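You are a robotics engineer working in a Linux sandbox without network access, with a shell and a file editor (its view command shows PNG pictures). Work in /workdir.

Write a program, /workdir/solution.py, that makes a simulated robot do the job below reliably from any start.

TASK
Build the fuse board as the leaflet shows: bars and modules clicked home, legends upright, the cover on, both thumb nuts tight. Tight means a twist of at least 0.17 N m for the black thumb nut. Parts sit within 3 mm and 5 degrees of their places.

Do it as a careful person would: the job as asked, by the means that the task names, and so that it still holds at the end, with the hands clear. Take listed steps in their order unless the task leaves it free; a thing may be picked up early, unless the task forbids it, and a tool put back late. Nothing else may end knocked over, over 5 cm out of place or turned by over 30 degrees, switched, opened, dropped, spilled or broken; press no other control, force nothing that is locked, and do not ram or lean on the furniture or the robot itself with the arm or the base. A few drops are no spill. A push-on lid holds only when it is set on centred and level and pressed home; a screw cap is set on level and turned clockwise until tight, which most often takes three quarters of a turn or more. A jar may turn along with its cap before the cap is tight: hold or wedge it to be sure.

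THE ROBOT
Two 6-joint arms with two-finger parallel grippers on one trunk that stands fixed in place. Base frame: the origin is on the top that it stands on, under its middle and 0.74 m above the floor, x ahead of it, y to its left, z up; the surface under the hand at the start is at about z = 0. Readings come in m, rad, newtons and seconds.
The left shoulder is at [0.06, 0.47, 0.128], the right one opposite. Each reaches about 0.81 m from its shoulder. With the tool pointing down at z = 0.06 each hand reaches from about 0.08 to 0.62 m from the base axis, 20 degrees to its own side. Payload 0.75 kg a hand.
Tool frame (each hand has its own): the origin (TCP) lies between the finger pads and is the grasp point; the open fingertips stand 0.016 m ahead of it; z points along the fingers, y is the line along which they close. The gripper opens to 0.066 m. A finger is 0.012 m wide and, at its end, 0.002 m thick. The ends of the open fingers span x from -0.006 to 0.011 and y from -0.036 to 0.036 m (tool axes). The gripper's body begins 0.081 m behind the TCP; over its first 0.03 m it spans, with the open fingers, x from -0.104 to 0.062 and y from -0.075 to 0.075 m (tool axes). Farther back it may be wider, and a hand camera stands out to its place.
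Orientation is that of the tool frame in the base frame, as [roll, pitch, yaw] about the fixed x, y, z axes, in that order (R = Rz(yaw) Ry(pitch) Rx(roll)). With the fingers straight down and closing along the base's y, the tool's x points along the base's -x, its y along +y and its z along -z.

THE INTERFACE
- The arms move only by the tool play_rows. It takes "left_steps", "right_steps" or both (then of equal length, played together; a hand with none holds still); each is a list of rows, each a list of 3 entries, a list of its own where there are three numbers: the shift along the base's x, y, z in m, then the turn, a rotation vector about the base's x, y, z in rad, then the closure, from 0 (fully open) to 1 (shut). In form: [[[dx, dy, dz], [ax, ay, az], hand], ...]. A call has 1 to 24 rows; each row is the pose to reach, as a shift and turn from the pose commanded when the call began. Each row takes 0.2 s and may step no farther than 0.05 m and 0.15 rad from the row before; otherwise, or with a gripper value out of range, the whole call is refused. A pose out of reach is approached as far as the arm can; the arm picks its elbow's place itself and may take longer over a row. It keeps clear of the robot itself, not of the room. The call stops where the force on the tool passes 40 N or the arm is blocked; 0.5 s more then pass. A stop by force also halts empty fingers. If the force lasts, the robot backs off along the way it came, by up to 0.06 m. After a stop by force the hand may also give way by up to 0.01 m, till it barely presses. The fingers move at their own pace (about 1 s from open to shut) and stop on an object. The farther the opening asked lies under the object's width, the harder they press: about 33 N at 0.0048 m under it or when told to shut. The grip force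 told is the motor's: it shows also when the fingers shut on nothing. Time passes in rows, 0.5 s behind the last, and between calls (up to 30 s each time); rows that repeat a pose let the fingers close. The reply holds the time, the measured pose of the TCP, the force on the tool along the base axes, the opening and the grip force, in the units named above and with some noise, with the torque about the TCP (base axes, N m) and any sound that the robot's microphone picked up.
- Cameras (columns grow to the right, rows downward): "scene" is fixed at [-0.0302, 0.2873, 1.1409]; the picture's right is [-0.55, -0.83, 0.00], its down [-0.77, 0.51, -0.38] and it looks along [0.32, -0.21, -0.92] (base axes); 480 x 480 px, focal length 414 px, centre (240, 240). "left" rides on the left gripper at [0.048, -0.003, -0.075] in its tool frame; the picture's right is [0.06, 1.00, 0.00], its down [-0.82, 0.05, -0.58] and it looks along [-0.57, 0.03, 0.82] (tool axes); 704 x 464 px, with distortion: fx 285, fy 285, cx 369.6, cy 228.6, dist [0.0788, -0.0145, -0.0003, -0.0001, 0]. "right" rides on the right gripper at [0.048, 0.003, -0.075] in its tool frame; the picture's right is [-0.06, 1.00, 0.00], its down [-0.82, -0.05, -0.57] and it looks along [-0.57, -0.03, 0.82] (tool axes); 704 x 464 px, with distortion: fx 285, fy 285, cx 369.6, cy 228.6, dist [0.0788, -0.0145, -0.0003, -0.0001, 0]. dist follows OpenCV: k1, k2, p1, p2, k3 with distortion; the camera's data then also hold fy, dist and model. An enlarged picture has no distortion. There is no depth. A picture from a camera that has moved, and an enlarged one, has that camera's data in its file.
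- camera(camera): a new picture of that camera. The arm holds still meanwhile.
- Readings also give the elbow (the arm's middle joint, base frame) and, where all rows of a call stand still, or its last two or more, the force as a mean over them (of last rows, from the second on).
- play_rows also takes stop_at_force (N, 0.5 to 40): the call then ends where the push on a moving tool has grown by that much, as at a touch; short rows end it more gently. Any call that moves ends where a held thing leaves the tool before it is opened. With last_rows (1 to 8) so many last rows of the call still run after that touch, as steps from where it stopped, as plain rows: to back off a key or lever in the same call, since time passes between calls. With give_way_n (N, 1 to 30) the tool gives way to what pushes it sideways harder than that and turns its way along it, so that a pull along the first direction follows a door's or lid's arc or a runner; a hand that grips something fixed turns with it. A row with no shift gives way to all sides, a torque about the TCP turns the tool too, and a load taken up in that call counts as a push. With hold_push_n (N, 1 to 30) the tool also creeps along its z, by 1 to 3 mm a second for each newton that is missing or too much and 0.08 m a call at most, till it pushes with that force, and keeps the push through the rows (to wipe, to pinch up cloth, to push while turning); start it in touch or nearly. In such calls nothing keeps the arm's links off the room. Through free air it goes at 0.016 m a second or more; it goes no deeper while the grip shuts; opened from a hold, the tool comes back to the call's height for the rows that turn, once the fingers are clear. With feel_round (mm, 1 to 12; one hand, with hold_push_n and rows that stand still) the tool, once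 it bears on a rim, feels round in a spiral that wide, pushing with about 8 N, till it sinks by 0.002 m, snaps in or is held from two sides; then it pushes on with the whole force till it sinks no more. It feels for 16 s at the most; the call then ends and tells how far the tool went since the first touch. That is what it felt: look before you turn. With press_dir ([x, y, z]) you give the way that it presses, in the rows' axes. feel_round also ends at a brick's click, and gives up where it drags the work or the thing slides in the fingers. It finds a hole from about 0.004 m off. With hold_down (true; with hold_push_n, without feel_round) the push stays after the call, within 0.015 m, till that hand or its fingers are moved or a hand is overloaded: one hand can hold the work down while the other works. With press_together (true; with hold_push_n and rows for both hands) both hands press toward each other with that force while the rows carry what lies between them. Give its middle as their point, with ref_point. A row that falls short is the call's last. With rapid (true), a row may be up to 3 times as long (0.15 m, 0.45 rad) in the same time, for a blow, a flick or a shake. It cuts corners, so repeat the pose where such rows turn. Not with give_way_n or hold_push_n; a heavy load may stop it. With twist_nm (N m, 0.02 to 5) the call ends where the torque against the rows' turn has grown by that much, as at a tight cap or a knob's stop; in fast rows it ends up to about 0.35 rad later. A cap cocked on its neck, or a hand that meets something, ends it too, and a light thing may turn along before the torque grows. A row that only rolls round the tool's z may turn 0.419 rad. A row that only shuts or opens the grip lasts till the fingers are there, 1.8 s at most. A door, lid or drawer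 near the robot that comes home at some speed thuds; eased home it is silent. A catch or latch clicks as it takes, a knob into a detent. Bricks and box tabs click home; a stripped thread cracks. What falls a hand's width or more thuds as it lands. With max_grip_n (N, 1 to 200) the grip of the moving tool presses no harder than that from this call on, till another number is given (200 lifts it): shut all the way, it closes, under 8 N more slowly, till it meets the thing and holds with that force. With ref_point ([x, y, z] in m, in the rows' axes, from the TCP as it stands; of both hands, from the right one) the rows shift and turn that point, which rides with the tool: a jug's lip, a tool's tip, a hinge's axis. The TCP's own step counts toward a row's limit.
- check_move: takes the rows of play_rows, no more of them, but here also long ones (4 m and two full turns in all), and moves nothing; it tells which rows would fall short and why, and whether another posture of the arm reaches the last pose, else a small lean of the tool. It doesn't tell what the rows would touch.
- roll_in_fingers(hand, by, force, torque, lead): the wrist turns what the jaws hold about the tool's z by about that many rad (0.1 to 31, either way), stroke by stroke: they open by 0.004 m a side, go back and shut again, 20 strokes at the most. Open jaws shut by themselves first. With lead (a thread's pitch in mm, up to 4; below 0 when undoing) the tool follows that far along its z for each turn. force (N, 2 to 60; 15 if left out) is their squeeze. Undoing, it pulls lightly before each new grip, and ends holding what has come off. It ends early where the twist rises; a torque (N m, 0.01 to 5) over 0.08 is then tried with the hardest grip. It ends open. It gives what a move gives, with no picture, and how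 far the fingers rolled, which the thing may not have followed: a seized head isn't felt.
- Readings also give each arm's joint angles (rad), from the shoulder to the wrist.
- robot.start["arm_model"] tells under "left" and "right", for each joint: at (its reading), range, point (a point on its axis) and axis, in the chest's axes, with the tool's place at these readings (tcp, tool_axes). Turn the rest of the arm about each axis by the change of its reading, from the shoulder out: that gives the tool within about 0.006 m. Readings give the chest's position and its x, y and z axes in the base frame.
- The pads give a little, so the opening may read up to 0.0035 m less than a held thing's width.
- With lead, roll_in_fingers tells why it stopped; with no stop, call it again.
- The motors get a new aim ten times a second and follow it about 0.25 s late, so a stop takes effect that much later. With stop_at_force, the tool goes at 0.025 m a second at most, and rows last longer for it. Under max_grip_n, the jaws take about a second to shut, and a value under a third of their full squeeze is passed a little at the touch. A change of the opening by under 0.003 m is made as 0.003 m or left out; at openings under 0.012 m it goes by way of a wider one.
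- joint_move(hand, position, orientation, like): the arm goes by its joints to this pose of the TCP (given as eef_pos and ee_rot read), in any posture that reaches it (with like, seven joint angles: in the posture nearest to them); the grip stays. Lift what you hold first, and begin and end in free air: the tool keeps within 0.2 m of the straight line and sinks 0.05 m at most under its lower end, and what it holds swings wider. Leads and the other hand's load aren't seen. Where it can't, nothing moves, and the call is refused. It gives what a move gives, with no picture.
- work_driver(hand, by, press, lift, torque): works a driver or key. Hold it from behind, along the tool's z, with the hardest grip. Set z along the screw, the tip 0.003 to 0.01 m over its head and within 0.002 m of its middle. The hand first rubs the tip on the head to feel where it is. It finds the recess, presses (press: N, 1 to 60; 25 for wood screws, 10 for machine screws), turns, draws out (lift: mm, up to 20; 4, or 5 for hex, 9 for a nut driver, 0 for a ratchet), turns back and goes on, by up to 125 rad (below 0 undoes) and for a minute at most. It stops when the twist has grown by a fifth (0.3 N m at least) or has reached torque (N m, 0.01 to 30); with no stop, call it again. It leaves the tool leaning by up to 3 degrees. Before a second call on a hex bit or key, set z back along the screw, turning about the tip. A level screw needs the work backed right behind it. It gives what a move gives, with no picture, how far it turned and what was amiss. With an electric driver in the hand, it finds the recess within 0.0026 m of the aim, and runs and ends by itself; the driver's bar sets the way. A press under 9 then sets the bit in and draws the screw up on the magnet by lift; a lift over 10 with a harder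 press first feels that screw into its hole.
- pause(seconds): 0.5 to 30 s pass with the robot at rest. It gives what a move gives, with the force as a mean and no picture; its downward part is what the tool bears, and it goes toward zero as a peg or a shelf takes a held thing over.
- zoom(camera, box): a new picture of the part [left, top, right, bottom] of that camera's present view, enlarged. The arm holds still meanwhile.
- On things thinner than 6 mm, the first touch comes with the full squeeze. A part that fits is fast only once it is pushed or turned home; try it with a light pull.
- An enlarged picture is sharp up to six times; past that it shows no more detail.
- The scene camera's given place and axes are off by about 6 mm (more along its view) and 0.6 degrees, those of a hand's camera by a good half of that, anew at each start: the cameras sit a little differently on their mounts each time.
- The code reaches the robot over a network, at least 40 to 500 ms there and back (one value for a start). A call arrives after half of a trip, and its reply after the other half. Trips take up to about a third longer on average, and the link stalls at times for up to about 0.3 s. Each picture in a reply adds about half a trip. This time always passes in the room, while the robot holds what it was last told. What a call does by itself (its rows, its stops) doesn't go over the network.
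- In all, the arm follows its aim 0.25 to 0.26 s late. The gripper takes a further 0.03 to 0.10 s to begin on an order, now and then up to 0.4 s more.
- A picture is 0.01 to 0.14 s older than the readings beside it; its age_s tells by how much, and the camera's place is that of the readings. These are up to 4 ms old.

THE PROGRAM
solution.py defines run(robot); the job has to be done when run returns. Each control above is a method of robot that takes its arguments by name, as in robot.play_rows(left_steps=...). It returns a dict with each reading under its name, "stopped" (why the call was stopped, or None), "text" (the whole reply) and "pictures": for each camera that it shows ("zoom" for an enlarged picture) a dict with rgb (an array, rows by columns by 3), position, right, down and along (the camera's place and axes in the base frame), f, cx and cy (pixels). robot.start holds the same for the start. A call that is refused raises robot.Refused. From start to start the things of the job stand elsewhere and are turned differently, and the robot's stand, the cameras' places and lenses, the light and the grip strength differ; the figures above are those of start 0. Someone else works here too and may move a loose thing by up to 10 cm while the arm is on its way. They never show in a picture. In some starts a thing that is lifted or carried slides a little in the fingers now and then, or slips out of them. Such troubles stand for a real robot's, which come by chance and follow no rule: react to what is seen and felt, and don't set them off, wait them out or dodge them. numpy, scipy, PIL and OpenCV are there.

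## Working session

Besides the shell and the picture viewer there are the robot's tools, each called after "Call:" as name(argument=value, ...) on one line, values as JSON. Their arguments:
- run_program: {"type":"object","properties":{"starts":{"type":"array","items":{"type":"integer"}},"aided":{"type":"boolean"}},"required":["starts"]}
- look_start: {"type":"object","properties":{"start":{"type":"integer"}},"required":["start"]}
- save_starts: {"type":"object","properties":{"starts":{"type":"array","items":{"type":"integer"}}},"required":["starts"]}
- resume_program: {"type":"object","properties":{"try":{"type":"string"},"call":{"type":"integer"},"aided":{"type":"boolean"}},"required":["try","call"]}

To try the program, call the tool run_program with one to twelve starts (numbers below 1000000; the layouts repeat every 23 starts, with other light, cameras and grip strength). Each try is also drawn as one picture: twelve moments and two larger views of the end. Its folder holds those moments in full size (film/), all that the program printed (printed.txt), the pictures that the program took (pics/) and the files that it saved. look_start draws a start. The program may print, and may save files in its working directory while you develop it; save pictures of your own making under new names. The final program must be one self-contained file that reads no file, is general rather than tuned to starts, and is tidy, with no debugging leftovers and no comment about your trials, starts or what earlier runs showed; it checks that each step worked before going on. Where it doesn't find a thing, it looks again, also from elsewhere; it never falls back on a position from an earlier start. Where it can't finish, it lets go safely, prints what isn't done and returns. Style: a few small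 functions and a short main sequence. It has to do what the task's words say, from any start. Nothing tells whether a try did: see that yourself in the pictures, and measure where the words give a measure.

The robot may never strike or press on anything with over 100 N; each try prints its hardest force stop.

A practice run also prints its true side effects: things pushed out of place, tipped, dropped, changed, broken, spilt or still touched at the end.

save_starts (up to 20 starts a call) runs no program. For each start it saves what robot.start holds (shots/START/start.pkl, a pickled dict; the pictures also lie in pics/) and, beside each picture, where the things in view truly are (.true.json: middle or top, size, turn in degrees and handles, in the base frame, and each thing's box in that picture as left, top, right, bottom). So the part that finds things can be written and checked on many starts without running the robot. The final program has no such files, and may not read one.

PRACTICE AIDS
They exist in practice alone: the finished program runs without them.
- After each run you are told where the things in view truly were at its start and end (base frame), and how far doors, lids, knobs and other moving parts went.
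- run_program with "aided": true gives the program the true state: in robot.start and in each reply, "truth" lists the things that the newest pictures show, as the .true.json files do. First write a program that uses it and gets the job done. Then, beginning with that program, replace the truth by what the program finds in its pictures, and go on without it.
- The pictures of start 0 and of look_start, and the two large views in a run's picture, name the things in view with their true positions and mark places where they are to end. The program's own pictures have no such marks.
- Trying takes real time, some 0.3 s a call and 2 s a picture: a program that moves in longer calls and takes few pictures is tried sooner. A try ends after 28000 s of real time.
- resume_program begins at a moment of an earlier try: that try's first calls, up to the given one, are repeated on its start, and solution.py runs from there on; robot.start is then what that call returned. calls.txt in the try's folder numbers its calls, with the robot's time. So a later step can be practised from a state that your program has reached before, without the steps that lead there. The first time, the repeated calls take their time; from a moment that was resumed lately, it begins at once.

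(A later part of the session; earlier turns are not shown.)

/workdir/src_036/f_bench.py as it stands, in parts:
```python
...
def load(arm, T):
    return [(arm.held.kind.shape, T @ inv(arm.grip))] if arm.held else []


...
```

```bash
cd /workdir && sed -n '/^def edge_peaks/,$p' src/d_vision.py; cat src/f_bench.py
```

```text
def edge_peaks(view, uv, normal, length, contrast, reach):
    """Strength and offset of the fitting edges met along each normal, in cells of half a pixel."""
    offsets = np.arange(-2 * reach - 2, 2 * reach + 3) / 2
    along = normal[:, ::-1] * [1, -1] * np.minimum(length, 12)[:, None]
    line = uv[:, None] + normal[:, None] * offsets[:, None]
    profile = sum(view.colours(line + a * along[:, None]) for a in (-.33, 0, .33))
    level = gaussian_filter1d(profile, 8, axis=1)[:, 1:-1]
    change = (profile[:, 2:] - profile[:, :-2]) / level @ TO_TINT
    size, expected = np.linalg.norm(change, axis=2), np.linalg.norm(contrast, axis=1, keepdims=True)
    agree = np.einsum("nkc,nc->nk", change, contrast) / (size * expected + 1e-9)
    sure = np.clip(expected / .2 - 1, 0, 1)
    strength = size ** 2 / (size ** 2 + (.035 + .05 * expected) ** 2) * (sure * agree.clip(0) ** 3 + (1 - sure) * .5)
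    rise = np.linalg.norm(profile[:, 2:] - profile[:, :-2], axis=2)
    a, b, c = rise[:, :-2], rise[:, 1:-1], rise[:, 2:]
    peaks = strength[:, 1:-1] * ((b >= a) & (b > c)) * view.sees(line[:, 2:-2])
    return peaks, offsets[2:-2] + np.clip((a - c) / np.minimum(a - 2 * b + c, -1e-6), -1, 1) / 4, .5 + sure[:, 0] / 2


def gather(views, things, others, pivot, cov):
    """Edge evidence for things in all views, and how each edge point moves as the things move about the pivot."""
    found = [(view, *outline(view, things, others)) for view in views]
    found = [f for f in found if len(f[1])]
    if not found:
        return None
    J = []
    for view, P, _, normal, *_ in found:
        C = apply(inv(view.T), P)
        g = np.c_[normal, -(normal * C[:, :2]).sum(1) / C[:, 2]] * view.f / C[:, 2:] @ view.T[:3, :3].T
        J.append(np.c_[g, np.cross(P - pivot, g)])
    J = np.vstack(J)
    scatter = np.percentile(np.sqrt(((J @ cov) * J).sum(1)), 80)
    reach = int(np.clip(2.5 * scatter + 4, 4, 60))
    peaks, offsets, trust = map(np.concatenate, zip(*(edge_peaks(f[0], *f[2:6], reach) for f in found)))
    weight = np.concatenate([np.minimum(f[6], 20) for f in found]) * trust / 20
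    return J, peaks, offsets, weight, scatter


def best_step(J, peaks, offsets, weight, scatter, doubt, mean, cov):
    """The step that lays the edge points on the picture's edges: many guesses, sharpened and thinned out in turn."""
    prior, rows, middle = np.linalg.inv(cov), np.arange(len(J)), peaks.shape[1] // 2
    guesses = np.random.default_rng(0).normal(size=(int(min(40 * scatter ** 2, 3000)), 6)) @ np.linalg.cholesky(doubt).T
    steps, pairs = np.vstack([np.zeros(6), guesses]), (J[:, :, None] * J[:, None]).reshape(-1, 36)
    for blur, keep in ((4, 100), (2.5, 40), (1.5, 16), (.9, 6), (.6, 3)):
        if blur > max(scatter, .9):
            continue
        near, pull = (gaussian_filter1d(a, 2 * blur, axis=1, mode="constant") * 5 * blur
                      for a in (peaks, peaks * offsets))
        near[:, 0] = near[:, -1] = 0
        for k in range(6):
            cells = np.clip(np.rint(2 * steps @ J.T) + middle, 0, 2 * middle).astype(int)
            support = near[rows, cells]
            w = weight * support / (support + .3)
            score = np.log1p(support / .3) @ weight - ((steps - mean) @ prior * (steps - mean)).sum(1) / 2
            order = np.argsort(-score)[:keep]
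            steps, cells, support, w, score = (a[order] for a in (steps, cells, support, w, score))
            information = (w @ pairs).reshape(-1, 6, 6) / (.6 * blur) ** 2 + prior
            if k < 5:
                aim = (w * pull[rows, cells] / (support + 1e-6)) @ J / (.6 * blur) ** 2 + prior @ mean
                steps = np.linalg.solve(information, aim[..., None])[..., 0]
    return steps[0], np.linalg.inv(information[0]), w[0].sum() / weight.sum()


def fit(views, things, others, T, cov, rounds=3):
    """Moves frame T, with the things, onto the views' edges. Gives its pose, covariance and the share matched."""
    now, doubt, share = T, cov, 0
    for k in range(rounds):
        doubt = 4 * doubt + cov / 30 ** k if k else cov
        evidence = gather(views, [(s, now @ inv(T) @ P) for s, P in things], others, now[:3, 3], doubt)
        if evidence is None:
            return T, cov, 0
        step, doubt, share = best_step(*evidence, doubt, gap(now, T), cov)
        now = moved(now, step)
    return now, doubt, share


# ---------------------------------------------------------------- the bench, and ways through it

MAT_TOP, CRUISE = .009, .105    # the height of the mat, and that at which things are carried
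MIDDLE = np.array([.3, .03])    # the middle of what both arms reach


class Bench:
    """Both arms, the box and the parts that have been found.

    sounds: what has been heard in this step; shaken: whether the box may have been moved;
    whim: how much chance there is in the planning.
    """

    def __init__(self, robot):
        self.box, self.parts, self.sounds, self.shaken = None, [], [], False
        self.arms = [Arm(robot, side, self.sounds) for side in ("left", "right")]
        self.lost_at, self.whim, self.rng = None, 0, np.random.default_rng(0)

    def clicked(self):
        return self.sounds[-1:] == ["snap"]

    def other(self, arm):
        return self.arms[arm is self.arms[0]]

    def floors(self):
        return [(MAT, self.box), (TABLE, self.box)]

    def assembly(self):
        return [(JIG, self.box), (BOX, self.box)] + [(part.kind.shape, part.T) for part in self.parts if part.seated]

    def loose(self, but=None):
        return [part for part in self.parts if not part.seated and part not in (but, *(arm.held for arm in self.arms))]

    def obstacles(self, but=None):
        return self.assembly() + [(part.kind.shape, part.T) for part in self.loose(but)] + [(LEAFLET, self.box)]

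    def things(self, but=None):
        """Shape and pose of all that is known to rest on the bench."""
        return [] if self.box is None else self.obstacles(but) + self.floors()


def hand(T, opening):
    return [(fingers(round(opening / MM), .6), T), (PALM, T)]


def load(arm, T):
    return [(arm.held.kind.shape, T @ inv(arm.grip))] if arm.held else []


def limbs(arm, q):
    base = arm.frames(q, arm.error)[0] @ arm.shoulder
    return [(shape, base @ T) for shape, T in zip(ARM_LINKS, links(q))]


def body(arm, q):
    """Shape and pose of the hand, of what it holds and of the arm's links."""
    T = arm.tool(q)
    return hand(T, arm.opening) + load(arm, T) + limbs(arm, q)


def trunk(arm, shape=TRUNK):
    return [(shape, arm.frames(arm.q, arm.error)[0])]


def clearance(some, others, enough=.02):
    """The narrowest gap between two lists of things; wider gaps than enough are not measured."""
    for (a, A), (b, B) in itertools.product(some, others):
        T = inv(B) @ A
        middle, half = apply(T, a.middle), abs(T[:3, :3]) @ (a.high - a.low) / 2
        if (abs(middle - b.middle) < half + (b.high - b.low) / 2 + enough).all():
            for shape, points in ((b, apply(T, a.frame)), (a, apply(inv(T), b.frame))):
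                points = points[(abs(points - shape.middle) < (shape.high - shape.low) / 2 + max(enough, 0)).all(1)]
                enough = shape.outside(points).min(initial=enough)
    return enough


def own_room(arm, q, opening):
    """How much room the hand has to spare from the robot's body, both truly and by the robot's own reckoning."""
    T, reckoned = arm.tool(q), [(TRUNK, np.eye(4)), (ARM_LINKS[0], arm.shoulder @ links(q)[0])]
    return min(clearance(hand(T, opening) + load(arm, T), trunk(arm), .025),
               clearance(hand(arm.told(q), opening), reckoned, .025)) - .007


def lowest(things):
    return min(apply(T, shape.frame)[:, 2].min() for shape, T in things)


def between(arm, stops, shift, turn):
    """Joint readings from stop to stop, so close that the tool moves by about this shift or turn."""
    path = []
    for a, b in zip(stops, stops[1:]):
        poses = [arm.told(a + (b - a) * t) for t in np.linspace(0, 1, 9)]
        n = int(8 * max(max(apart(A, B) / [shift, turn]) for A, B in zip(poses, poses[1:]))) + 1
        path += [a + (b - a) * (k + 1) / n for k in range(n)]
    return path


def route(bench, arm, start, goal):
    """Stops of a free way from start to goal, grown from both ends: wide of everything, and high except at the ends."""
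    obstacles, rng = bench.things() + body(bench.other(arm), bench.other(arm).q), np.random.default_rng(0)

    def room(q):
        things = body(arm, q)
        return np.array([lowest(things[:-2]), min(clearance(things, obstacles), own_room(arm, q, arm.opening) + .008)])

    def free(a, b, climb):
        for q in rng.permutation(between(arm, [a, b], .015, .08)):
            needs = [there + apart(T, arm.tool(q)) @ [1, .05] * np.array([climb, .08]) for T, there in ends]
            if (room(q) < np.min([*needs, [CRUISE, .016]], axis=0) - [.003, .0015]).any():
                return False
        return True

    ends, trees = [(arm.tool(q), room(q)) for q in (start, goal)], ([[start]], [[goal]])
    if free(start, goal, .7):
        return [start, goal]
    for attempt in range(600):
        tree, climb, wild = trees[attempt % 2], .7 * (attempt < 400), min(attempt // 2, 10) / 10 * rng.random()
        way = tree[rng.integers(len(tree))][:3]
        step = wild * rng.normal([0, 0, .04, 0, 0, 0], [.08, .08, .04, .3, .3, .3])
        step[2] += (1 - wild) * max(0, CRUISE + .015 - room(way[-1])[0])
        q = arm.solve(moved(arm.tool(way[-1]), step))
        if q is not None and free(way[-1], q, climb):
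            tree.append(way + [q])
            if free(trees[0][-1][-1], trees[1][-1][-1], climb):
                return trees[0][-1] + trees[1][-1][::-1]
    raise Setback(f"no free way for the {arm.side} arm")


def travel(bench, arm, goal):
    path = between(arm, route(bench, arm, arm.q, goal), .04, .12)
    arm.move(path + path[-1:])


def park(bench, arm):
    """Takes the arm out of the other's way."""
    goal = arm.joints(pose([.28, .92 * arm.shoulder[1, 3], .3], rot(Y * np.pi)))
    if abs(goal - arm.q).max() > .1:
        travel(bench, arm, goal)
```

```bash
cd /workdir && cat build.sh; cat x_dev.py; cat x_main1.py; cat x_todo.py; cat ed.py
```

```text
#!/bin/bash
# usage: build.sh [extra dev files...]
cd /workdir; cat src/[a-y]_*.py "$@" > solution.py; python -c "import ast;ast.parse(open('/workdir/solution.py').read())" && wc -l solution.py


import os, time, pickle, traceback
U = np.repeat([MM, DEG], 3)
DEV = dict(n=0, t0=time.time(), t=0, calls=0, log=open("log.txt", "w", buffering=1))
def _f(a):
    if isinstance(a, np.ndarray): return "[" + " ".join(_f(x) for x in a.ravel()) + "]"
    if isinstance(a, (float, np.floating)): return ("%.2f" if abs(a) < 1 else "%.1f") % a
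    return str(a)
def KEEP(v, rgb): v.rgb = rgb
def LOG(*a): DEV["log"].write("%5.0f c%d %s\n" % (DEV["t"], DEV["calls"], " ".join(_f(x) for x in a)))
def FOUND(name, T, share, gain, right):
    if name.startswith("=>"): LOG(name, T[:3, 3] / MM, T[2, :3], share, gain * 1e6, right)
def CALL(arm, control, arguments):
    r = arm.reply; DEV["t"] = r["t"]; DEV["calls"] += 1
    rest = " | ".join(l for l in r["text"].split("\n") if not l.startswith(("left_", "right_", "chest", "t:", "left joints", "right joints", "heard", "stops so far", "stopped in")) and l.strip())
    if r["stopped"] or r.get("heard") or rest: LOG("REPLY", control, r["stopped"], r.get("heard", ""), rest[:260])
def _draw(v, things, others):
    a = np.ascontiguousarray(np.clip(255 * (v.rgb / 255.) ** .7, 0, 255).astype(np.uint8))
    P, uv, n, L, *_ = outline(v, things, others, 9999); t = np.c_[n[:, 1], -n[:, 0]] * np.minimum(L, 30)[:, None] * .2
    for p, q in zip(uv - t, uv + t): cv2.line(a, tuple(np.int32(p * 16)), tuple(np.int32(q * 16)), (255, 0, 255), 1, cv2.LINE_AA, 4)
    return a
def SHOW(tag, views, things, *rest):
    others = []
    if isinstance(things, Bench): th = things.things(); things, others = th[:-3], th[-3:]
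    else: others, rest = rest[0], rest[1:]
    for v in views if isinstance(views, list) else [views]:
        DEV["n"] += 1; a = _draw(v, things, others)
        cv2.putText(a, "%d %s" % (DEV["n"], tag), (5, 20), 0, .6, (255, 255, 0), 2)
        cv2.imwrite("s%03d.jpg" % DEV["n"], a[..., ::-1])
        names = {id(s): k for k, s in SHAPES.items()}
        pickle.dump(dict(tag=tag, png=cv2.imencode(".png", v.rgb)[1], f=v.f, centre=v.centre, T=v.T, free=np.packbits(v.free), shape=v.free.shape,
                         things=[(names.get(id(s)), T) for s, T in things], others=[(names.get(id(s)), T) for s, T in others]), open("s%03d.pkl" % DEV["n"], "wb"))
    LOG("#%d" % DEV["n"], tag, *rest)
SHAPES = dict(box=BOX, jig=JIG, mat=MAT, table=TABLE, leaflet=LEAFLET, **{k.name: k.shape for k in KINDS})
MOVES = []
_play, _learn = Arm.play, Arm.learn
def play(self, aims, **options):
    d = dict(side=self.side, q0=self.q.copy(), aim0=self.aim.copy(), aims=np.array(aims), held=self.held and self.held.kind.name, way=self.way.copy(), t0=self.reply["t"])
    out = _play(self, aims, **options)
    d.update(q=self.q.copy(), t=self.reply["t"], force=self.force.copy(), c=DEV["calls"], bias=self.bias.copy()); MOVES.append(d)
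    return out
def learn(self, T, doubt):
    MOVES.append(dict(side=self.side, seen=inv(DEV["bench"].box) @ T, doubt=doubt, q=self.q.copy(), aim=self.aim.copy(), way=self.way.copy(), c=DEV["calls"], held=self.held and self.held.kind.name))
    _learn(self, T, doubt)
Arm.play, Arm.learn = play, learn
_listen = Arm.listen
def listen(self, reply):
    _listen(self, reply)
    if "zoom" in reply.get("pictures", {}) and reply.get("truth") and __import__("sys")._getframe(3).f_code.co_name == "see_box":
        LOG("TRUE", "; ".join("%s %s %s" % (t["name"].split()[-1], t.get("tilt"), _f(np.array(t.get("centre", [0,0,0])) * 1e3)) for t in reply["truth"] if abs(np.array(t.get("centre", [0,0,0]))[:2] - [.305, .04]).max() < .14 and any(w in t["name"] for w in ("grommet", "box", "busbar", "main"))))
Arm.listen = listen
def save_state(bench, step):
    arms = [{k: v if k != "eye" else dict(f=v.f, centre=v.centre, free=np.zeros(v.free.shape, bool), T=v.T) for k, v in a.__dict__.items() if k not in ("robot", "reply", "held", "sounds")} for a in bench.arms]
    pickle.dump(dict(box=bench.box, parts=[(p.kind.name, p.T, p.seated) for p in bench.parts], arms=arms, step=step, t=DEV["t"]), open("st%02d.pkl" % step, "wb"))
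STEPS = [(kind, seat) for kind in KINDS for seat in kind.seats]
def restore(robot):
    import glob
    for f in sorted(glob.glob("/workdir/runs/*/st[0-9][0-9].pkl"))[::-1]:
        d = pickle.load(open(f, "rb"))
        if abs(d["t"] - robot.start["t"]) < 15 and all(abs(np.delete(robot.start[a["side"] + "_joint angles"], 2) * a["signs"] - a["q"]).max() < .01 for a in d["arms"]):
            bench = Bench.__new__(Bench); bench.rng = np.random.default_rng(1); bench.box, bench.lost_at, bench.arms, bench.parts, bench.whim = d["box"], None, [], [], 0; bench.sounds, bench.shaken = [], SHAKEN
            for a in d["arms"]:
                arm = Arm.__new__(Arm); arm.__dict__.update(a); arm.robot, arm.held, arm.synced, arm.sounds = robot, None, False, bench.sounds; arm.read(robot.start); bench.arms.append(arm)
                arm.eye = View.__new__(View); arm.eye.__dict__.update(a["eye"])
            for n, T, s in d["parts"]:
                bench.parts.append(Part([k for k in KINDS if k.name == n][0], T)); bench.parts[-1].seated = s
            LOG("restored", f)
            return bench, d["step"]
def run(robot):
    done = ""
    try:
        if robot.start["t"] > 1:
            bench, step0 = restore(robot); DEV['bench'] = bench
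        else:
            bench, step0 = Bench(robot), 0; DEV['bench'] = bench
            persist(bench, find_box, tries=3)
            LOG("box", bench.box[:3, 3] / MM, turn_of(bench.box) / DEG)
            persist(bench, survey)
            pickle.dump(dict(box=bench.box, parts=[(p.kind.name, p.T) for p in bench.parts], arms=[(a.error, a.mount, a.q) for a in bench.arms]), open("state.pkl", "wb"))
        for step, (kind, seat) in enumerate(STEPS):
            if step < step0 or step not in TODO: continue
            save_state(bench, step)
            LOG("=====", step, kind.name, round(time.time() - DEV["t0"]))
            try:
                if step == 7: persist(bench, stage_nuts, tries=4)
                persist(bench, mount, kind, bench.box @ seat, tries=TRIES)
                done += "+"
            except Setback as s:
                done += "-"; LOG("FAILED", s)
                persist(bench, clear_hands, tries=2)
                break
        for arm in bench.arms: park(bench, arm)
    except Exception:
        LOG(traceback.format_exc()); print(traceback.format_exc().strip().split('\n')[-1][:100])
    pickle.dump(MOVES, open('moves.pkl', 'wb'))
    print(done, round(time.time() - DEV["t0"]))
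TODO, TRIES, SHAKEN = range(0, 20), 10, False
TODO, SHAKEN = range(0,20), False
def sub(f,a,b):
    s=open('/workdir/src/'+f).read(); assert s.count(a)==1,(f,s.count(a),a[:60]); open('/workdir/src/'+f,'w').write(s.replace(a,b))
def fun(f,name,new,indent=''):
    """replace a whole function"""
    import re
    s=open('/workdir/src/'+f).read()
    m=re.search(r'^'+indent+r'def '+name+r'\(.*?(?=^'+(indent+r'(?:def |@)|^' if indent else '')+r'(?:def |class |@|# ---|[A-Z_]+ ?[=,])|\Z)',s,re.S|re.M); assert m,name
    tail=m.group(0)[len(m.group(0).rstrip('\n')):]
    open('/workdir/src/'+f,'w').write(s[:m.start()]+(new.strip('\n')+tail if new else '')+s[m.end():])
```

```bash
cd /workdir; ls shots | head -3; python - <<'E'
import json,glob
f=sorted(glob.glob('/workdir/shots/*/pics/*scene.true.json'))
d=json.load(open(f[1])); L=d if isinstance(d,list) else d.get('things',d)
for t in L:
    if 'cover' in t['name'] or 'main' in t['name']: print(t)
E
grep -h -E "(part|load|=>) cover" runs/036_start*/log.txt | cut -c1-110 | head -40; grep -l "cover" runs/0*/log.txt | wc -l; grep -n -A3 "===== 17" runs/036_start*/log.txt | grep =====
```

```text
0
1
10
{'name': 'fuse board cover', 'centre': [0.305, 0.345, 0.033], 'size': [0.27, 0.19, 0.047], 'yaw': -90.0, 'tilt': 0, 'foot_top_z': [0.009, 0.056], 'box': [95, 262, 245, 433]}
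{'name': 'red main switch', 'centre': [0.153, -0.07, 0.023], 'size': [0.036, 0.082, 0.076], 'yaw': 151.0, 'tilt': 81, 'foot_top_z': [0.0, 0.047], 'box': [316, 194, 362, 237]}
  117 c37 => cover [312.5 365.6 8.8] [0.00 0.00 1.00] 0.55 30511.6 0.97
 1430 c572 #163 part cover 0.53 0.96 [-0.53 -0.05 -0.05 -0.15 0.18 -0.06]
 1434 c574 #164 part cover 0.47 0.95 [0.16 0.62 -0.56 -0.27 0.46 -0.15]
 1444 c578 #165 load cover 0.45 [1.3 0.73 -2.8 -0.97 -0.15 -0.24]
 1444 c578 #166 load cover 0.45 [1.5 0.73 -2.9 -0.97 -0.20 -0.24]
 1447 c579 #167 load cover 0.41 [-4.6 -0.27 2.2 1.6 0.26 -0.09]
 1447 c579 #168 load cover 0.42 [-10.2 0.08 3.1 1.5 1.2 -0.43]
 1460 c587 #169 part cover 0.56 0.97 [-0.51 2.7 -0.92 -0.43 -0.40 0.33]
  118 c37 => cover [297.1 343.8 9.2] [-0.01 0.00 1.00] 0.58 31991.9 0.98
 1260 c530 #155 part cover 0.49 0.97 [0.80 -0.49 -0.37 -0.29 0.36 -0.30]
 1264 c532 #156 part cover 0.45 0.95 [-0.01 -0.39 0.25 -0.11 0.41 -0.01]
 1274 c536 #157 load cover 0.45 [3.1 0.67 1.8 -1.0 0.23 -0.20]
 1274 c536 #158 load cover 0.44 [3.4 0.67 1.8 -1.0 0.17 -0.20]
 1276 c537 #159 load cover 0.40 [-3.8 -0.20 2.0 1.5 0.21 -0.13]
 1276 c537 #160 load cover 0.40 [-1.7 -0.95 1.8 0.79 -0.34 -0.27]
 1296 c547 #161 part cover 0.57 0.96 [-0.06 2.1 -1.9 -0.76 -0.48 0.46]
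  104 c37 => cover [291.2 422.6 8.9] [0.00 -0.01 1.00] 0.56 27775.3 0.95
 1199 c532 #163 part cover 0.47 0.93 [5.2 -1.8 -0.18 0.24 -0.13 -0.67]
 1202 c534 #164 part cover 0.41 0.90 [-0.02 -1.9 0.55 1.00 -0.33 -0.19]
 1216 c539 #165 load cover 0.40 [-2.7 0.90 -1.5 -1.2 -0.10 -0.61]
 1216 c539 #166 load cover 0.40 [-3.0 0.92 -1.5 -1.2 -0.01 -0.63]
 1218 c540 #167 load cover 0.38 [-1.5 -0.35 1.7 1.4 -0.30 0.16]
 1218 c540 #168 load cover 0.39 [-5.6 -0.17 2.1 1.4 0.58 -0.15]
 1235 c550 #169 part cover 0.56 0.98 [-0.10 -1.1 -2.5 -0.32 -0.41 0.27]
  103 c37 => cover [305.5 343.8 8.9] [-0.00 0.01 1.00] 0.59 31704.9 0.98
  943 c451 #129 part cover 0.49 0.97 [3.0 0.35 -0.35 -0.45 0.32 -0.82]
  946 c453 #130 part cover 0.44 0.96 [-0.28 -0.14 -0.24 -0.32 0.47 0.03]
  955 c457 #131 load cover 0.44 [-1.0 0.78 -3.0 -1.1 -0.57 0.03]
  955 c457 #132 load cover 0.44 [-1.1 0.78 -3.0 -1.1 -0.56 0.03]
  958 c458 #133 load cover 0.40 [-0.93 -0.39 1.5 1.4 -0.55 0.27]
  958 c458 #134 load cover 0.39 [-1.5 -0.37 1.6 1.4 -0.43 0.23]
  969 c466 #135 part cover 0.56 0.96 [0.83 -1.6 -0.91 0.31 0.15 0.06]
  103 c37 => cover [278.1 410.9 9.1] [0.00 -0.00 1.00] 0.58 24911.5 0.91
  992 c482 #137 part cover 0.52 0.95 [2.7 -0.31 -0.39 -0.04 0.22 -0.51]
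  994 c484 #138 part cover 0.50 0.93 [-1.2 1.5 1.7 -0.05 1.3 0.09]
 1005 c488 #139 load cover 0.44 [-0.14 0.63 -0.53 -0.76 -0.10 0.25]
 1005 c488 #140 load cover 0.44 [-0.13 0.64 -0.53 -0.76 -0.10 0.25]
 1007 c489 #141 load cover 0.35 [0.05 -0.33 1.3 1.2 -0.88 0.33]
 1007 c489 #142 load cover 0.35 [-0.41 -0.93 1.3 0.45 -0.75 -0.38]
 1018 c497 #143 part cover 0.56 0.97 [0.48 0.60 -1.2 -0.46 0.33 -0.27]
95
runs/036_start100/log.txt:558: 1422 c570 ===== 17 cover 2988
runs/036_start102/log.txt:527: 1252 c528 ===== 17 cover 2488
runs/036_start103/log.txt:511: 1191 c530 ===== 17 cover 2274
runs/036_start105/log.txt:460:  936 c449 ===== 17 cover 2074
runs/036_start106/log.txt:498:  980 c479 ===== 17 cover 2288
runs/036_start110/log.txt:470: 1052 c465 ===== 17 cover 2284
runs/036_start111/log.txt:529: 1143 c530 ===== 17 cover 2190
runs/036_start112/log.txt:529: 1067 c519 ===== 17 cover 2304
runs/036_start95/log.txt:569: 1234 c570 ===== 17 cover 2555
runs/036_start97/log.txt:536: 1139 c533 ===== 17 cover 2171
```

```bash
cd /workdir && cat src/i_plan.py; cat t82.py
```

```text
# ---------------------------------------------------------------- planning

PAD = np.array([4, 0, 10]) * MM
Pick = namedtuple("Pick", "arm grasp opening")
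Move = namedtuple("Move", "pick goal seats handover", defaults=[None])


class Grasp:
    """A way to hold a part: the tool's pose G in the part's frame, the width between the pads, and how poor it is."""

    def __init__(self, G, width, cost=0):
        self.G, self.width, self.cost = G, width, cost


@lru_cache(None)
def grasps(kind):
    found, pad = [], PAD * [kind is not NUT_KIND, 1, 1]
    for axis, width, points in kind.pinches:
        for point, angle, y in itertools.product(np.array(points) * MM, range(0, 360, 10), (axis, -axis)):
            z = rot(axis * angle * DEG) @ (X if axis[2] else Z)
            R = np.array([np.cross(y, z), y, z]).T
            G = pose(point - R @ pad, R)
            if clearance(hand(G, (width + 4) * MM), [(kind.shape, np.eye(4))], MM) > .5 * MM:
                found.append(Grasp(G, width * MM, 15 * np.linalg.norm(point - np.array(points[0]) * MM)))
    return found


def lean(T):
    """The angle by which the tool points away from straight down."""
    return np.arccos(np.clip(-T[2, 2], -1, 1))


def strain(arm, T):
    """How near to its limits the arm is at this tool pose."""
    q = arm.solve(T, .08)
    return np.inf if q is None else .3 * (((2 * q - LOWEST - HIGHEST) / (HIGHEST - LOWEST)) ** 4).sum()


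def passable(arm, poses, opening, things, margin, slack=0):
    """Whether the arm can take these tool poses with its fingers this far from the things; slack eases all limits."""
    for T in poses:
        q, (tips, palm) = arm.solve(T, .02 if slack else .08), hand(T, opening)
        if (q is None or clearance([tips], things, margin) < margin - slack
                or clearance([palm, *limbs(arm, q)], things, MM) < -slack or own_room(arm, q, opening) < -2 * slack):
            return False
    return True


def hovers(T, opening):
    """The high and the low pose from which the hand looks before it goes to T."""
    low = T @ pose(-.028 * Z)
    up = Z - .6 * T[:3, 2] * [1, 1, 0]
    return shifted(low, up * max(.02, CRUISE - lowest(hand(low, opening)))), low


def pointing(point, leans):
    """Tool poses that put the shut fingertips at the point: upright, and leaning to all sides by these angles."""
    tilts = [0 * Z] + [rot(Z * a * DEG) @ X * size for a in range(0, 360, 45) for size in leans]
    return [pose(point, rot(tilt) @ rot(Z * yaw * DEG) @ rot(Y * np.pi)) @ pose([-.004, 0, -.015])
            for yaw in range(0, 360, 30) for tilt in tilts]


def easiest(arms, poses):
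    """The pairs of an arm and one of these tool poses that it reaches, the most comfortable first."""
    options = [(lean(T) + strain(arm, T), arm, T) for arm in arms for T in poses]
    return [(arm, T) for cost, arm, T in sorted(options, key=first) if cost < np.inf]


def over(bench, kind, target, height):
    """The part's pose at this height on its way to the target; a module comes at a slant, to lie close to the last."""
    return shifted(target, height * Z + kind.on_rail * bench.box[:3, 0] * (1.25 * height ** 2 + .05 * height - MM))


def release_opening(width):
    return max(.014, width + .005)


class Planner:
    """Seeks moves for one part, toward its seat, on the bench as it is now."""

    def __init__(self, bench, part, seat):
        self.bench, self.part, self.kind, self.shape, self.seat = bench, part, part.kind, part.kind.shape, seat
        self.obstacles, self.floors, self.things = bench.obstacles(part), bench.floors(), bench.things(part)
        self.targets, self.insertion, self.spots = map(lru_cache(None), (self.targets, self.insertion, self.spots))

    def opening(self, arm, grasp, T, slack=0):
        """How wide the hand opens to take the part at pose T by this grasp, or None if it cannot."""
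        tool = shifted(T, -Z * clearance([(self.shape, T)], self.floors, 0)) @ grasp.G
        if not passable(arm, [tool], grasp.width + .01, self.floors, .7 * MM, slack):
            return None
        for more, margin in ((.018, .003), (.012, .002), (.007, .001)):
            opening = min(.066, max(.015, grasp.width + more))
            high, low = hovers(tool, opening)
            way_in = [tool, tool @ pose(-.012 * Z), low, moved(low, gap(low, high) / 3), high]
            way_out = [shifted(tool, .015 * Z), shifted(tool, .04 * Z)]
            if passable(arm, way_in + way_out, opening, self.obstacles, margin, slack):
                return opening

    def picks(self, T, later=lambda arm, grasp: 0, serves=lambda arm, grasp: True):
        """The ways that serve to take the part from pose T, best first, counting what each costs later on."""
        options = [(arm, grasp) for grasp in grasps(self.kind) if lean(T @ grasp.G) < 50 * DEG
                   for arm in self.bench.arms if later(arm, grasp) < np.inf]
        costs = [grasp.cost + lean(T @ grasp.G) + strain(arm, T @ grasp.G) + later(arm, grasp)
                 for arm, grasp in options]
        for k in np.argsort(costs + self.bench.whim * self.bench.rng.random(len(costs)))[:np.isfinite(costs).sum()]:
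            opening = serves(*options[k]) and self.opening(*options[k], T)
            if opening:
                yield Pick(*options[k], opening)

    def targets(self, arm, grasp):
        """The part's right poses at the seat, each with its cost to the arm at this grasp, best first."""
        poses, steep = self.kind.alike(self.seat), lean(grasp.G) < (1 if self.kind is NUT_KIND else 31) * DEG
        costs = [1.5 * lean(grasp.G) + strain(arm, T @ grasp.G) if steep else np.inf for T in poses]
        return sorted(zip(costs, poses), key=first)

    def clear_way(self, arm, grasp, target, slack=0):
        """Whether the hand has room to bring the part to the target and to let go there."""
        way = [over(self.bench, self.kind, target, height) @ grasp.G for height in (0, .01, .03, CRUISE - target[2, 3])]
        openings = grasp.width - .003, release_opening(grasp.width)
        return all(passable(arm, way, opening, self.things, MM, slack) for opening in openings)

    def insertion(self, arm, grasp):
        """The move's end if the arm can seat the part by this grasp: a list of one pose, else of none."""
        in_reach = (T for cost, T in self.targets(arm, grasp) if cost < np.inf)
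        return next(([T] for T in in_reach if self.clear_way(arm, grasp, T)), [])

    def seat_is_free(self):
        others = [(part.kind.shape, part.T) for part in self.bench.loose(self.part)]
        return (clearance([(self.shape, shifted(self.seat, height * Z)) for height in (0, .02)], others) > MM
                and any(self.insertion(arm, grasp) for grasp in grasps(self.kind) for arm in self.bench.arms))

    def directly(self, T):
        """The move that takes the part from pose T straight to its seat, or None."""
        for pick in self.picks(T, lambda arm, grasp: self.targets(arm, grasp)[0][0], self.insertion):
            return Move(pick, self.insertion(pick.arm, pick.grasp)[0], True)

    def meeting(self, give, take):
        """A pose in the air at which the part can pass from one hand to the other, or None."""
        a, b = give.grasp.G[:3, 2], take.grasp.G[:3, 2]
        across, down, way = normalised(a - b), normalised(a + b), -Y * give.arm.sign
        R = np.array([way, -Z, np.cross(way, -Z)]).T @ np.array([across, down, np.cross(across, down)])
        middle = (give.grasp.G[:3, 3] + take.grasp.G[:3, 3]) / 2
        poses = [pose([x, y, .15], rot(Z * yaw) @ rot(Y * tip) @ R) @ pose(-middle)
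                 for x, y, yaw, tip in itertools.product((.25, .31), (-.03, .03), (0, -.4, .4), (0, -.3, .3))]
        for T in sorted(poses, key=lambda T: sum(strain(pick.arm, T @ pick.grasp.G) for pick in (give, take))):
            if all(passable(arm, [T @ grasp.G, T @ grasp.G @ pose(-.07 * Z)], opening, self.things, .015)
                   for arm, grasp, opening in (give, take)):
                return T

    def by_hands(self, T):
        """The move that takes the part from pose T and passes it to the hand that seats it, or None."""
        pairs = []
        for give in itertools.islice(self.picks(T, lambda arm, grasp: -grasp.cost), 40):
            arm = self.bench.other(give.arm)
            for grasp in grasps(self.kind):
                if abs(give.grasp.G[:3, 2] @ grasp.G[:3, 2]) < .6 and self.insertion(arm, grasp):
                    take = Pick(arm, grasp, min(.066, grasp.width + .016))
                    room = clearance(hand(give.grasp.G, give.opening), hand(grasp.G, take.opening), .014)
                    cost = grasp.cost + self.targets(arm, grasp)[0][0] + lean(T @ give.grasp.G) / 2 - 60 * room
                    pairs += [(cost, give, take)] * int(room > .006)
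        for _, give, take in sorted(pairs, key=first)[:40]:
            place = self.meeting(give, take)
            if place is not None:
                return Move(give, self.insertion(take.arm, take.grasp)[0], True, (take, place))

    def spots(self):
        """Level points of the bench with room for the part: the roomiest, and those on its way, first."""
        heights, found = height_map(self.things + trunk(self.bench.arms[0])), []
        levels = [np.uint8(abs(heights - level) < 2 * MM) for level in (0, MAT_TOP)]
        room = sum(cv2.distanceTransform(level, cv2.DIST_L2, 5) for level in levels).ravel() * CELL
        spots = np.c_[np.mgrid[0:.7:CELL, -.7:.7:CELL].reshape(2, -1).T, heights.ravel()]
        detour = np.linalg.norm(spots - (self.part.T + self.seat)[:3, 3] / 2, axis=1)
        merit = room.clip(0, max(.05, self.shape.radius)) - .08 * detour
        merit[(room < min(self.shape.radius, .025)) | (abs(spots[:, :2] - [.31, .03]) > [.19, .45]).any(1)] = -np.inf
        while len(found) < 8 and merit.max() > -np.inf:
            found.append(spots[merit.argmax()])
            merit[np.linalg.norm(spots - found[-1], axis=1) < .06] = -np.inf
        return found

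    def resting_places(self, arm, grasp, rests, drop=0):
        """Poses, this high over the bench and in one of these rests, at which the arm can let the part go."""
        options, rests = [], [R for R in rests if lean(pose(R=R) @ grasp.G) < 62 * DEG]
        for R, spot in itertools.product(rests, self.spots()):
            foot = pose(-R @ self.shape.middle * [1, 1, 0] + (drop - (self.shape.frame @ R[2]).min()) * Z, R)
            poses = [pose(spot, rot(Z * yaw * DEG)) @ foot for yaw in range(0, 360, 30)]
            options += enumerate(sorted(poses, key=lambda T: strain(arm, T @ grasp.G)))
        for _, T in sorted(options, key=first):
            tool, part = T @ grasp.G, [(self.shape, T)]
            way = [tool, shifted(tool, .03 * Z), shifted(tool, CRUISE * Z), tool @ pose(-.03 * Z)]
            if (passable(arm, way, min(.066, grasp.width + .012), self.things, .002)
                    and clearance(part, self.floors) > -MM and clearance(part, self.obstacles) > .008):
                yield T

    def by_the_bench(self, T, rests, onward):
        """The move that takes the part from pose T and leaves it in one of these rests, where onward finds a move."""
        def later(arm, grasp):
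            least = min(lean(pose(R=R) @ grasp.G) for R in rests)
            return 1.2 * least if least < 62 * DEG else np.inf

        moves = (Move(pick, place, False) for pick in itertools.islice(self.picks(T, later), 5)
                 for place in itertools.islice(self.resting_places(pick.arm, pick.grasp, rests), 20))
        return next((move for move in itertools.islice(moves, 30) if onward(move.goal)), None)

    def soon(self, T):
        return self.directly(T) or self.by_the_bench(T, UPRIGHT, self.directly) or self.by_hands(T)

    def next_move(self):
        """The first move on the shortest way from where the part lies to its seat, or None."""
        return self.soon(self.part.T) or self.by_the_bench(self.part.T, self.kind.rests[::-1], self.soon)

    def pushes(self, way):
        """Arms and tool poses from which the shut fingertips can shove the part by this shift."""
        part, middle = [(self.shape, self.part.T)], apply(self.part.T, self.shape.middle)
        heights = {lowest(part) + .004, np.clip(MAT_TOP + .004, lowest(part) + .004, middle[2] + .002)}
        poses = [T for z in sorted(heights) for T in pointing([*middle[:2], z], (.3, .6))]
        for arm, inside in easiest(self.bench.arms, poses):
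            backs = np.arange(.008, self.shape.radius + .03, .003)
            behind = (shifted(inside, -normalised(way) * back) for back in backs)
            for T in itertools.islice((T for T in behind if clearance(hand(T, 0), part, .002) >= .002), 1):
                if passable(arm, [T, shifted(T, way / 2), shifted(T, way), *hovers(T, 0)], 0, self.things, MM):
                    yield arm, T

    def next_shove(self):
        """The arm, its pose and the shift by which a part that cannot be taken is shoved to where it can, or None."""
        T, robot, options = self.part.T, trunk(self.bench.arms[0]), []
        ride = .003 if abs(T[2, :3]).max() > .997 else MAT_TOP
        for heading, length in itertools.product(range(0, 360, 20), (.02, .04)):
            way = rot(Z * heading * DEG) @ X * length
            halfway, after = ([(self.shape, shifted(T, way * share + ride * Z))] for share in (.5, 1))
            if clearance(halfway + after, self.things + robot, 0) >= 0:
                room, far = clearance(after, self.obstacles + robot, .04), np.linalg.norm(T[:2, 3] + way[:2] - MIDDLE)
                whim = .05 * self.bench.whim * self.bench.rng.random()
                options.append((whim + .2 * far - room - any(self.picks(shifted(T, way))), way))
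        return next(((arm, T, way) for _, way in sorted(options, key=first) for arm, T in self.pushes(way)), None)
import glob,re,sys
for f in sorted(glob.glob(f'runs/{sys.argv[1]}_*/log.txt')):
    L=open(f).read().split('\n'); name=None
    for i,l in enumerate(L):
        m=re.search(r' pick (.*) (left|right) ',l)
        if m: name=m.group(1); p=i
        if 'SETBACK' in l and 'left the tool' in l:
            nxt=next((x for x in L[i:i+40] if '=> '+name in x),'')
            prev=[re.sub(r'^ *\d+ c\d+ (#\d+ )?','',x).split(' [')[0][:12] for x in L[p:i] if ' cal ' not in x and 'REPLY' not in x][-2:]
            print(f[5:-8],name,prev,re.search(r'row \d+',l).group(0),nxt.split(name)[-1][:45])
```

```bash
cd /workdir && export OMP_NUM_THREADS=1 && cp -r src src_037 && cat src/e_arm.py | sed -n '/^class Arm/,$p' | head -230; grep -h "part cover" runs/0[2-3]*/log.txt | awk '{print $6, $7}' | sort -n | head -20 | tr '\n' ';'; grep -h "load cover" runs/0[2-3]*/log.txt | awk '{print $6}' | sort -n | head -20 | tr '\n' ';'; grep -h "=> cover" runs/0[2-3]*/log.txt | awk '{print $(NF-2)}' | sort -n | head -20 | tr '\n' ';'
```

```text
class Arm:
    """One arm: its readings, its commands and what is known of its errors. Both arms keep one list of sounds."""

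    def __init__(self, robot, side, sounds):
        self.robot, self.side, self.sign, self.sounds = robot, side, 1 if side == "left" else -1, sounds
        self.signs = np.array([-1, 1, 1, -1, 1, -1]) if side == "left" else np.ones(6)
        self.shoulder = pose([.06, .47 * self.sign, .128])
        self.read(robot.start)
        self.eye = View(robot.start["pictures"][side])
        self.aim, self.synced, self.way, self.bias = self.q, False, np.ones(6, int), np.zeros((3, 6))
        self.closure, self.held, self.grip, self.trusted = 0., None, None, None
        self.mount = inv(self.told(self.q)) @ self.eye.T
        self.forget()

    def forget(self):
        self.error, self.doubt = np.zeros(len(ARM_ERRORS)), np.diag(ARM_ERRORS ** 2)
        self.last_seen = self.tool()

    def loosen(self):
        """Allows for the box having moved within its jig: the base's place and heading are a little less sure."""
        self.doubt = self.doubt + np.diag(np.r_[np.zeros(14), 2 * MM, 2 * MM, 0, .3 * DEG, np.zeros(6)] ** 2)

    def read(self, reply):
        self.q = np.delete(reply[self.side + "_joint angles"], 2) * self.signs
        self.opening, self.force = reply[self.side + "_grip_width"], np.array(reply[self.side + "_contact_force"])
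        self.reply = reply

    def listen(self, reply):
        self.sounds += [sound for sound in ("snap", "pop") if sound in str(reply.get("heard"))]

    def told(self, q):
        return self.shoulder @ links(q)[2]

    def frames(self, q, error):
        """True poses of the base and of the tool on its flange, and the true joints' offsets."""
        in_hand = error[8:14] + error[18:]
        base = pose(error[14:17], rot(Z * error[17]))
        return base, pose(in_hand[:3], rot(in_hand[3:])), error[:6] + np.r_[0, error[6:8], 0, 0, 0] * weight_torque(q)

    def tool(self, q=None, error=None):
        """Where the tool truly is at these joint readings."""
        q = self.q if q is None else q
        base, in_hand, offsets = self.frames(q, self.error if error is None else error)
        return base @ self.told(q + offsets) @ in_hand

    def solve(self, T, margin=0):
        """The joint readings that put the tool at T, or None where they come within the margin of their limits."""
        base, in_hand, _ = self.frames(self.q, self.error)
        q, span = joints_for(inv(base @ self.shoulder) @ T @ inv(in_hand))
        q = q - self.frames(q, self.error)[2]
        return q if span < REACH - margin / 8 and (q > LOWEST + margin).all() and (q < HIGHEST - margin).all() else None

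    def expect(self):
        """Doubt in the tool's pose; what was learnt at the last look fades with the way gone since."""
        fade = np.ones(len(self.error))
        fade[18:] = .7 * np.exp(-apart(self.last_seen, self.tool()) @ [10, 3])
        self.error, self.last_seen = self.error * fade, self.tool()
        self.doubt = self.doubt * np.outer(fade, fade) + np.diag((1 - fade ** 2) * ARM_ERRORS ** 2)
        J = slope(lambda error: self.tool(error=error), self.error)
        return J @ self.doubt @ J.T

    def learn(self, T, doubt):
        """Takes in that the tool was seen to be at T."""
        for _ in range(2):
            J = slope(lambda error: self.tool(error=error), self.error)
            expected = J @ self.doubt @ J.T
            gain = self.doubt @ J.T @ np.linalg.inv(expected)
            self.error = self.error + gain @ gap(self.tool(), T)
        self.doubt = self.doubt + gain @ (doubt - expected) @ gain.T

    def call(self, control, **arguments):
        """Uses a control of the robot, and notes what is heard and whether the command still holds."""
        try:
            self.read(getattr(self.robot, control)(**arguments))
        except self.robot.Refused as refusal:
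            raise Setback(f"refused: {refusal}")
        CALL(self, control, arguments)
        self.listen(self.reply)
        self.synced &= control == "play_rows" and not self.reply["stopped"] and "out of reach" not in self.reply["text"]
        return self.reply

    def sync(self):
        """Gives the arm a known command again."""
        if not self.synced:
            self.aim = self.q + lead(self.q, 0)
            T = self.told(self.aim)
            self.call("joint_move", hand=self.side, position=T[:3, 3].tolist(),
                      orientation=Rotation.from_matrix(T[:3, :3]).as_euler("xyz").tolist())
            self.synced = True

    def play(self, aims):
        """Commands these joint angles, one a row; longer steps are split."""
        self.sync()
        path = []
        for a, b in zip([self.aim, *aims], aims):
            n = int(max(apart(self.told(a), self.told(b)) / [.046, .138])) + 1
            path += [a + (b - a) * (k + 1) / n for k in range(n)]
        for some in np.array_split(path, -(-len(path) // 21)):
            steps = [gap(self.told(self.aim), self.told(q)) for q in some]
            rows, self.aim = [[step[:3].tolist(), step[3:].tolist(), self.closure] for step in steps], some[-1]
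            self.call("play_rows", **{self.side + "_steps": rows})
            if not self.synced:
                raise Setback(f"the {self.side} arm fell short: {self.reply['stopped'] or 'out of reach'}")

    def follow(self, path):
        """Goes through these joint readings, leading each joint by its sag and friction. Tells which joints moved."""
        self.sync()
        aims, last, used = [self.aim], self.q, np.zeros(6, bool)
        for q in path:
            moving = abs(q - last) > .6 * ENCODER_STEP
            self.way = np.where(moving, np.sign(q - last), self.way).astype(int)
            aims.append(np.where(moving, q + lead(q, self.way) + self.bias[self.way, range(6)], aims[-1]))
            last, used = np.where(moving, q, last), used | moving
        self.play(aims[1:])
        return used

    def move(self, path):
        """Follows a path through free air, and learns the joints' friction from where they come to rest."""
        used = self.follow(path)
        cells, lag = (self.way[used], np.flatnonzero(used)), self.aim - self.q - lead(self.q, self.way)
        self.bias[cells] += .35 * (lag[used].clip(-.012, .012) - self.bias[cells]).clip(-.01, .01)

    def line(self, T, step=.01):
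        """Joint readings along the straight way to the tool pose T."""
        here = self.tool()
        n = int(max(apart(here, T) / [step, 5 * step])) + 1
        return [self.joints(moved(here, gap(here, T) * (k + 1) / n)) for k in range(n)]

    def drag(self, T, strokes):
        """Moves to the tool pose T against friction: each stroke aims beyond it by what was missing on the level."""
        aim = T
        for _ in range(strokes):
            self.follow(self.line(aim, .004))
            LOG("dragged", gap(T, self.tool()) / U, self.force)
            aim = shifted(aim, gap(self.tool(), T)[:3].clip(-.01, .01) * [1, 1, 0])

    def withdraw(self, shift):
        """Moves by this shift, or by as much of it as is in reach."""
        here, n = self.tool(), int(np.linalg.norm(shift) / .008) + 1
        path = [self.solve(shifted(here, shift * (k + 1) / n), -.05) for k in range(n)]
        self.follow([self.q, *itertools.takewhile(lambda q: q is not None, path)])

    def joints(self, T):
        q = self.solve(T)
        if q is None:
            raise Setback(f"the {self.side} arm does not reach there")
        return q

    def push(self, T, newtons):
        """Presses down toward the tool pose T with about this force and no pull sideways, and eases off."""
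        q = self.joints(T)
        full = q + lead(q, self.way) - slope(self.told, q)[2] * newtons / STIFFNESS
        with suppress(Setback):
            self.play([self.aim + (full - self.aim) * min(k / 6, 1) for k in range(1, 10)])
        LOG("force", self.force)
        self.synced &= np.linalg.norm(self.force) < 32
        self.relax()

    def relax(self):
        """Stops pressing on whatever the tool touches."""
        self.play([self.q + lead(self.q, 0)])

    def open_to(self, opening):
        self.sync()
        self.closure = float(np.clip(1 - opening / .066, 0, 1))
        self.play([self.aim])
0.24 0.01;0.24 0.02;0.24 0.08;0.25 0.01;0.25 0.59;0.26 0.02;0.26 0.02;0.26 0.02;0.28 0.00;0.28 0.00;0.29 0.00;0.29 0.00;0.29 0.07;0.31 0.86;0.35 0.01;0.36 0.01;0.39 0.92;0.40 0.87;0.40 0.92;0.41 0.90;0.16;0.16;0.17;0.17;0.18;0.18;0.18;0.18;0.18;0.18;0.19;0.19;0.21;0.21;0.21;0.21;0.21;0.21;0.22;0.23;0.19;0.19;0.19;0.20;0.20;0.23;0.24;0.24;0.24;0.25;0.27;0.27;0.29;0.29;0.30;0.31;0.31;0.31;0.32;0.32;
```

```bash
cd /workdir && grep -E "=> cover" runs/0[2-3]*/log.txt | awk '{s=$(NF-2); if (s<0.45) print}' | sed 's/runs.//; s/.log.txt//' | cut -c1-130 | head -40; echo; grep -E "=> cover" runs/0[2-3]*/log.txt | wc -l;  grep -E "part cover" runs/0[2-3]*/log.txt | awk '$6<0.4 && $7>.1' | sed 's/runs.//; s/.log.txt//' | cut -c1-130; for r in 021 022 023 027 031 036; do python t82.py $r | grep cover; done
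```

```text
021_start30:    6 c4 => cover [657.7 142.0 2.6] [-0.03 0.07 1.00] 0.19 19198.7 0.92
021_start30:   34 c10 => cover [328.1 324.5 2.8] [-0.03 0.04 1.00] 0.35 11297.7 0.89
021_start31:    5 c4 => cover [618.0 56.6 5.1] [0.00 -0.03 1.00] 0.31 15361.5 0.84
021_start32:    6 c4 => cover [706.8 32.3 -1.1] [0.01 0.00 1.00] 0.31 16009.8 0.90
021_start32:   35 c10 => cover [728.5 99.8 0.93] [-0.00 -0.03 1.00] 0.24 19205.7 0.98
021_start33:    6 c4 => cover [750.7 55.0 -0.41] [0.01 -0.01 1.00] 0.29 17599.4 0.93
021_start33:   34 c10 => cover [757.7 46.6 -4.2] [-0.10 0.06 0.99] 0.30 21622.1 0.99
021_start34:    6 c4 => cover [690.2 35.6 -3.2] [-0.05 0.03 1.00] 0.25 6318.9 0.64
021_start35:    6 c4 => cover [612.1 87.9 5.6] [0.01 0.08 1.00] 0.23 13720.1 0.79
021_start35:   37 c10 => cover [312.1 237.1 8.2] [0.09 0.02 1.00] 0.34 10788.6 0.82
021_start35:   50 c12 => cover [714.9 -60.5 -0.56] [-0.02 -0.03 1.00] 0.27 12016.4 0.79
021_start35: 1908 c763 => cover [315.8 54.0 62.3] [-0.16 0.08 0.98] 0.42 14006.7 0.93
021_start35: 2018 c801 => cover [318.6 50.8 55.9] [-0.13 0.08 0.99] 0.27 13139.3 0.91
021_start35: 2289 c897 => cover [321.1 48.8 62.7] [-0.18 0.06 0.98] 0.37 13527.7 0.91
021_start36:    5 c4 => cover [687.3 136.2 -1.4] [-0.04 -0.05 1.00] 0.24 11405.8 0.77
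021_start37:    6 c4 => cover [755.8 28.2 1.5] [0.08 0.06 1.00] 0.41 12590.8 0.85
021_start37:   35 c10 => cover [766.1 105.1 -1.5] [-0.05 0.07 1.00] 0.43 17281.6 0.95
021_start38:    5 c4 => cover [821.4 55.9 0.44] [-0.00 -0.01 1.00] 0.20 14407.6 0.89
021_start38:   32 c10 => cover [746.5 30.8 1.1] [-0.05 0.03 1.00] 0.39 13690.2 0.83
021_start39:    6 c4 => cover [736.0 94.7 0.66] [-0.03 -0.06 1.00] 0.29 17726.9 0.92
021_start39:   33 c10 => cover [753.5 95.6 0.69] [0.01 -0.03 1.00] 0.20 16989.6 0.94
021_start39: 1241 c559 => cover [295.8 464.6 6.3] [0.01 0.01 1.00] 0.41 7586.6 0.60
021_start39: 1357 c596 => cover [298.1 466.0 8.6] [0.03 -0.00 1.00] 0.38 5950.5 0.54
021_start40:    7 c4 => cover [736.4 2.5 -0.10] [0.01 0.00 1.00] 0.34 17886.3 0.97
021_start41:    6 c4 => cover [683.2 -82.4 -0.18] [0.00 -0.01 1.00] 0.19 11397.1 0.92
022_start33:   70 c20 => cover [309.8 321.1 -13.2] [0.03 0.00 1.00] 0.42 14199.1 0.93
022_start42:   27 c9 => cover [639.2 64.9 13.4] [0.07 -0.03 1.00] 0.32 7996.4 0.80
022_start42:   79 c20 => cover [314.8 388.9 -1.3] [-0.02 -0.00 1.00] 0.32 9323.3 0.91
022_start44:   26 c9 => cover [308.9 322.8 -0.28] [0.01 0.00 1.00] 0.43 7347.1 0.93
022_start45:   24 c9 => cover [636.8 71.7 8.9] [0.04 -0.10 0.99] 0.35 8532.8 0.81
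022_start49:   21 c9 => cover [603.1 -66.6 0.39] [0.02 0.02 1.00] 0.24 5085.3 0.77
022_start51:   23 c9 => cover [646.9 -87.7 -1.5] [0.02 0.02 1.00] 0.19 6384.2 0.90
022_start57:   24 c9 => cover [688.4 32.3 -2.5] [0.01 -0.03 1.00] 0.31 4021.0 0.70
022_start57:   68 c20 => cover [306.3 437.7 -0.65] [0.01 -0.11 0.99] 0.39 7199.8 0.94

119
021_start35 cover ['above', 'SETBACK the '] row 6  [315.8 54.0 62.3] [-0.16 0.08 0.98] 0.42 140
021_start35 cover ['load cover 0', 'load cover 0'] row 4  [318.6 50.8 55.9] [-0.13 0.08 0.99] 0.27 131
021_start35 cover ['load cover 0', 'load cover 0'] row 4  [321.1 48.8 62.7] [-0.18 0.06 0.98] 0.37 135
021_start40 cover ['at grasp', 'width 52.2 5'] row 5  [306.6 300.6 9.2] [-0.00 -0.00 1.00] 0.55 28
027_start69 cover ['at grasp', 'width 52.4 5'] row 4  [292.7 360.8 10.5] [-0.01 0.00 1.00] 0.46 28
```

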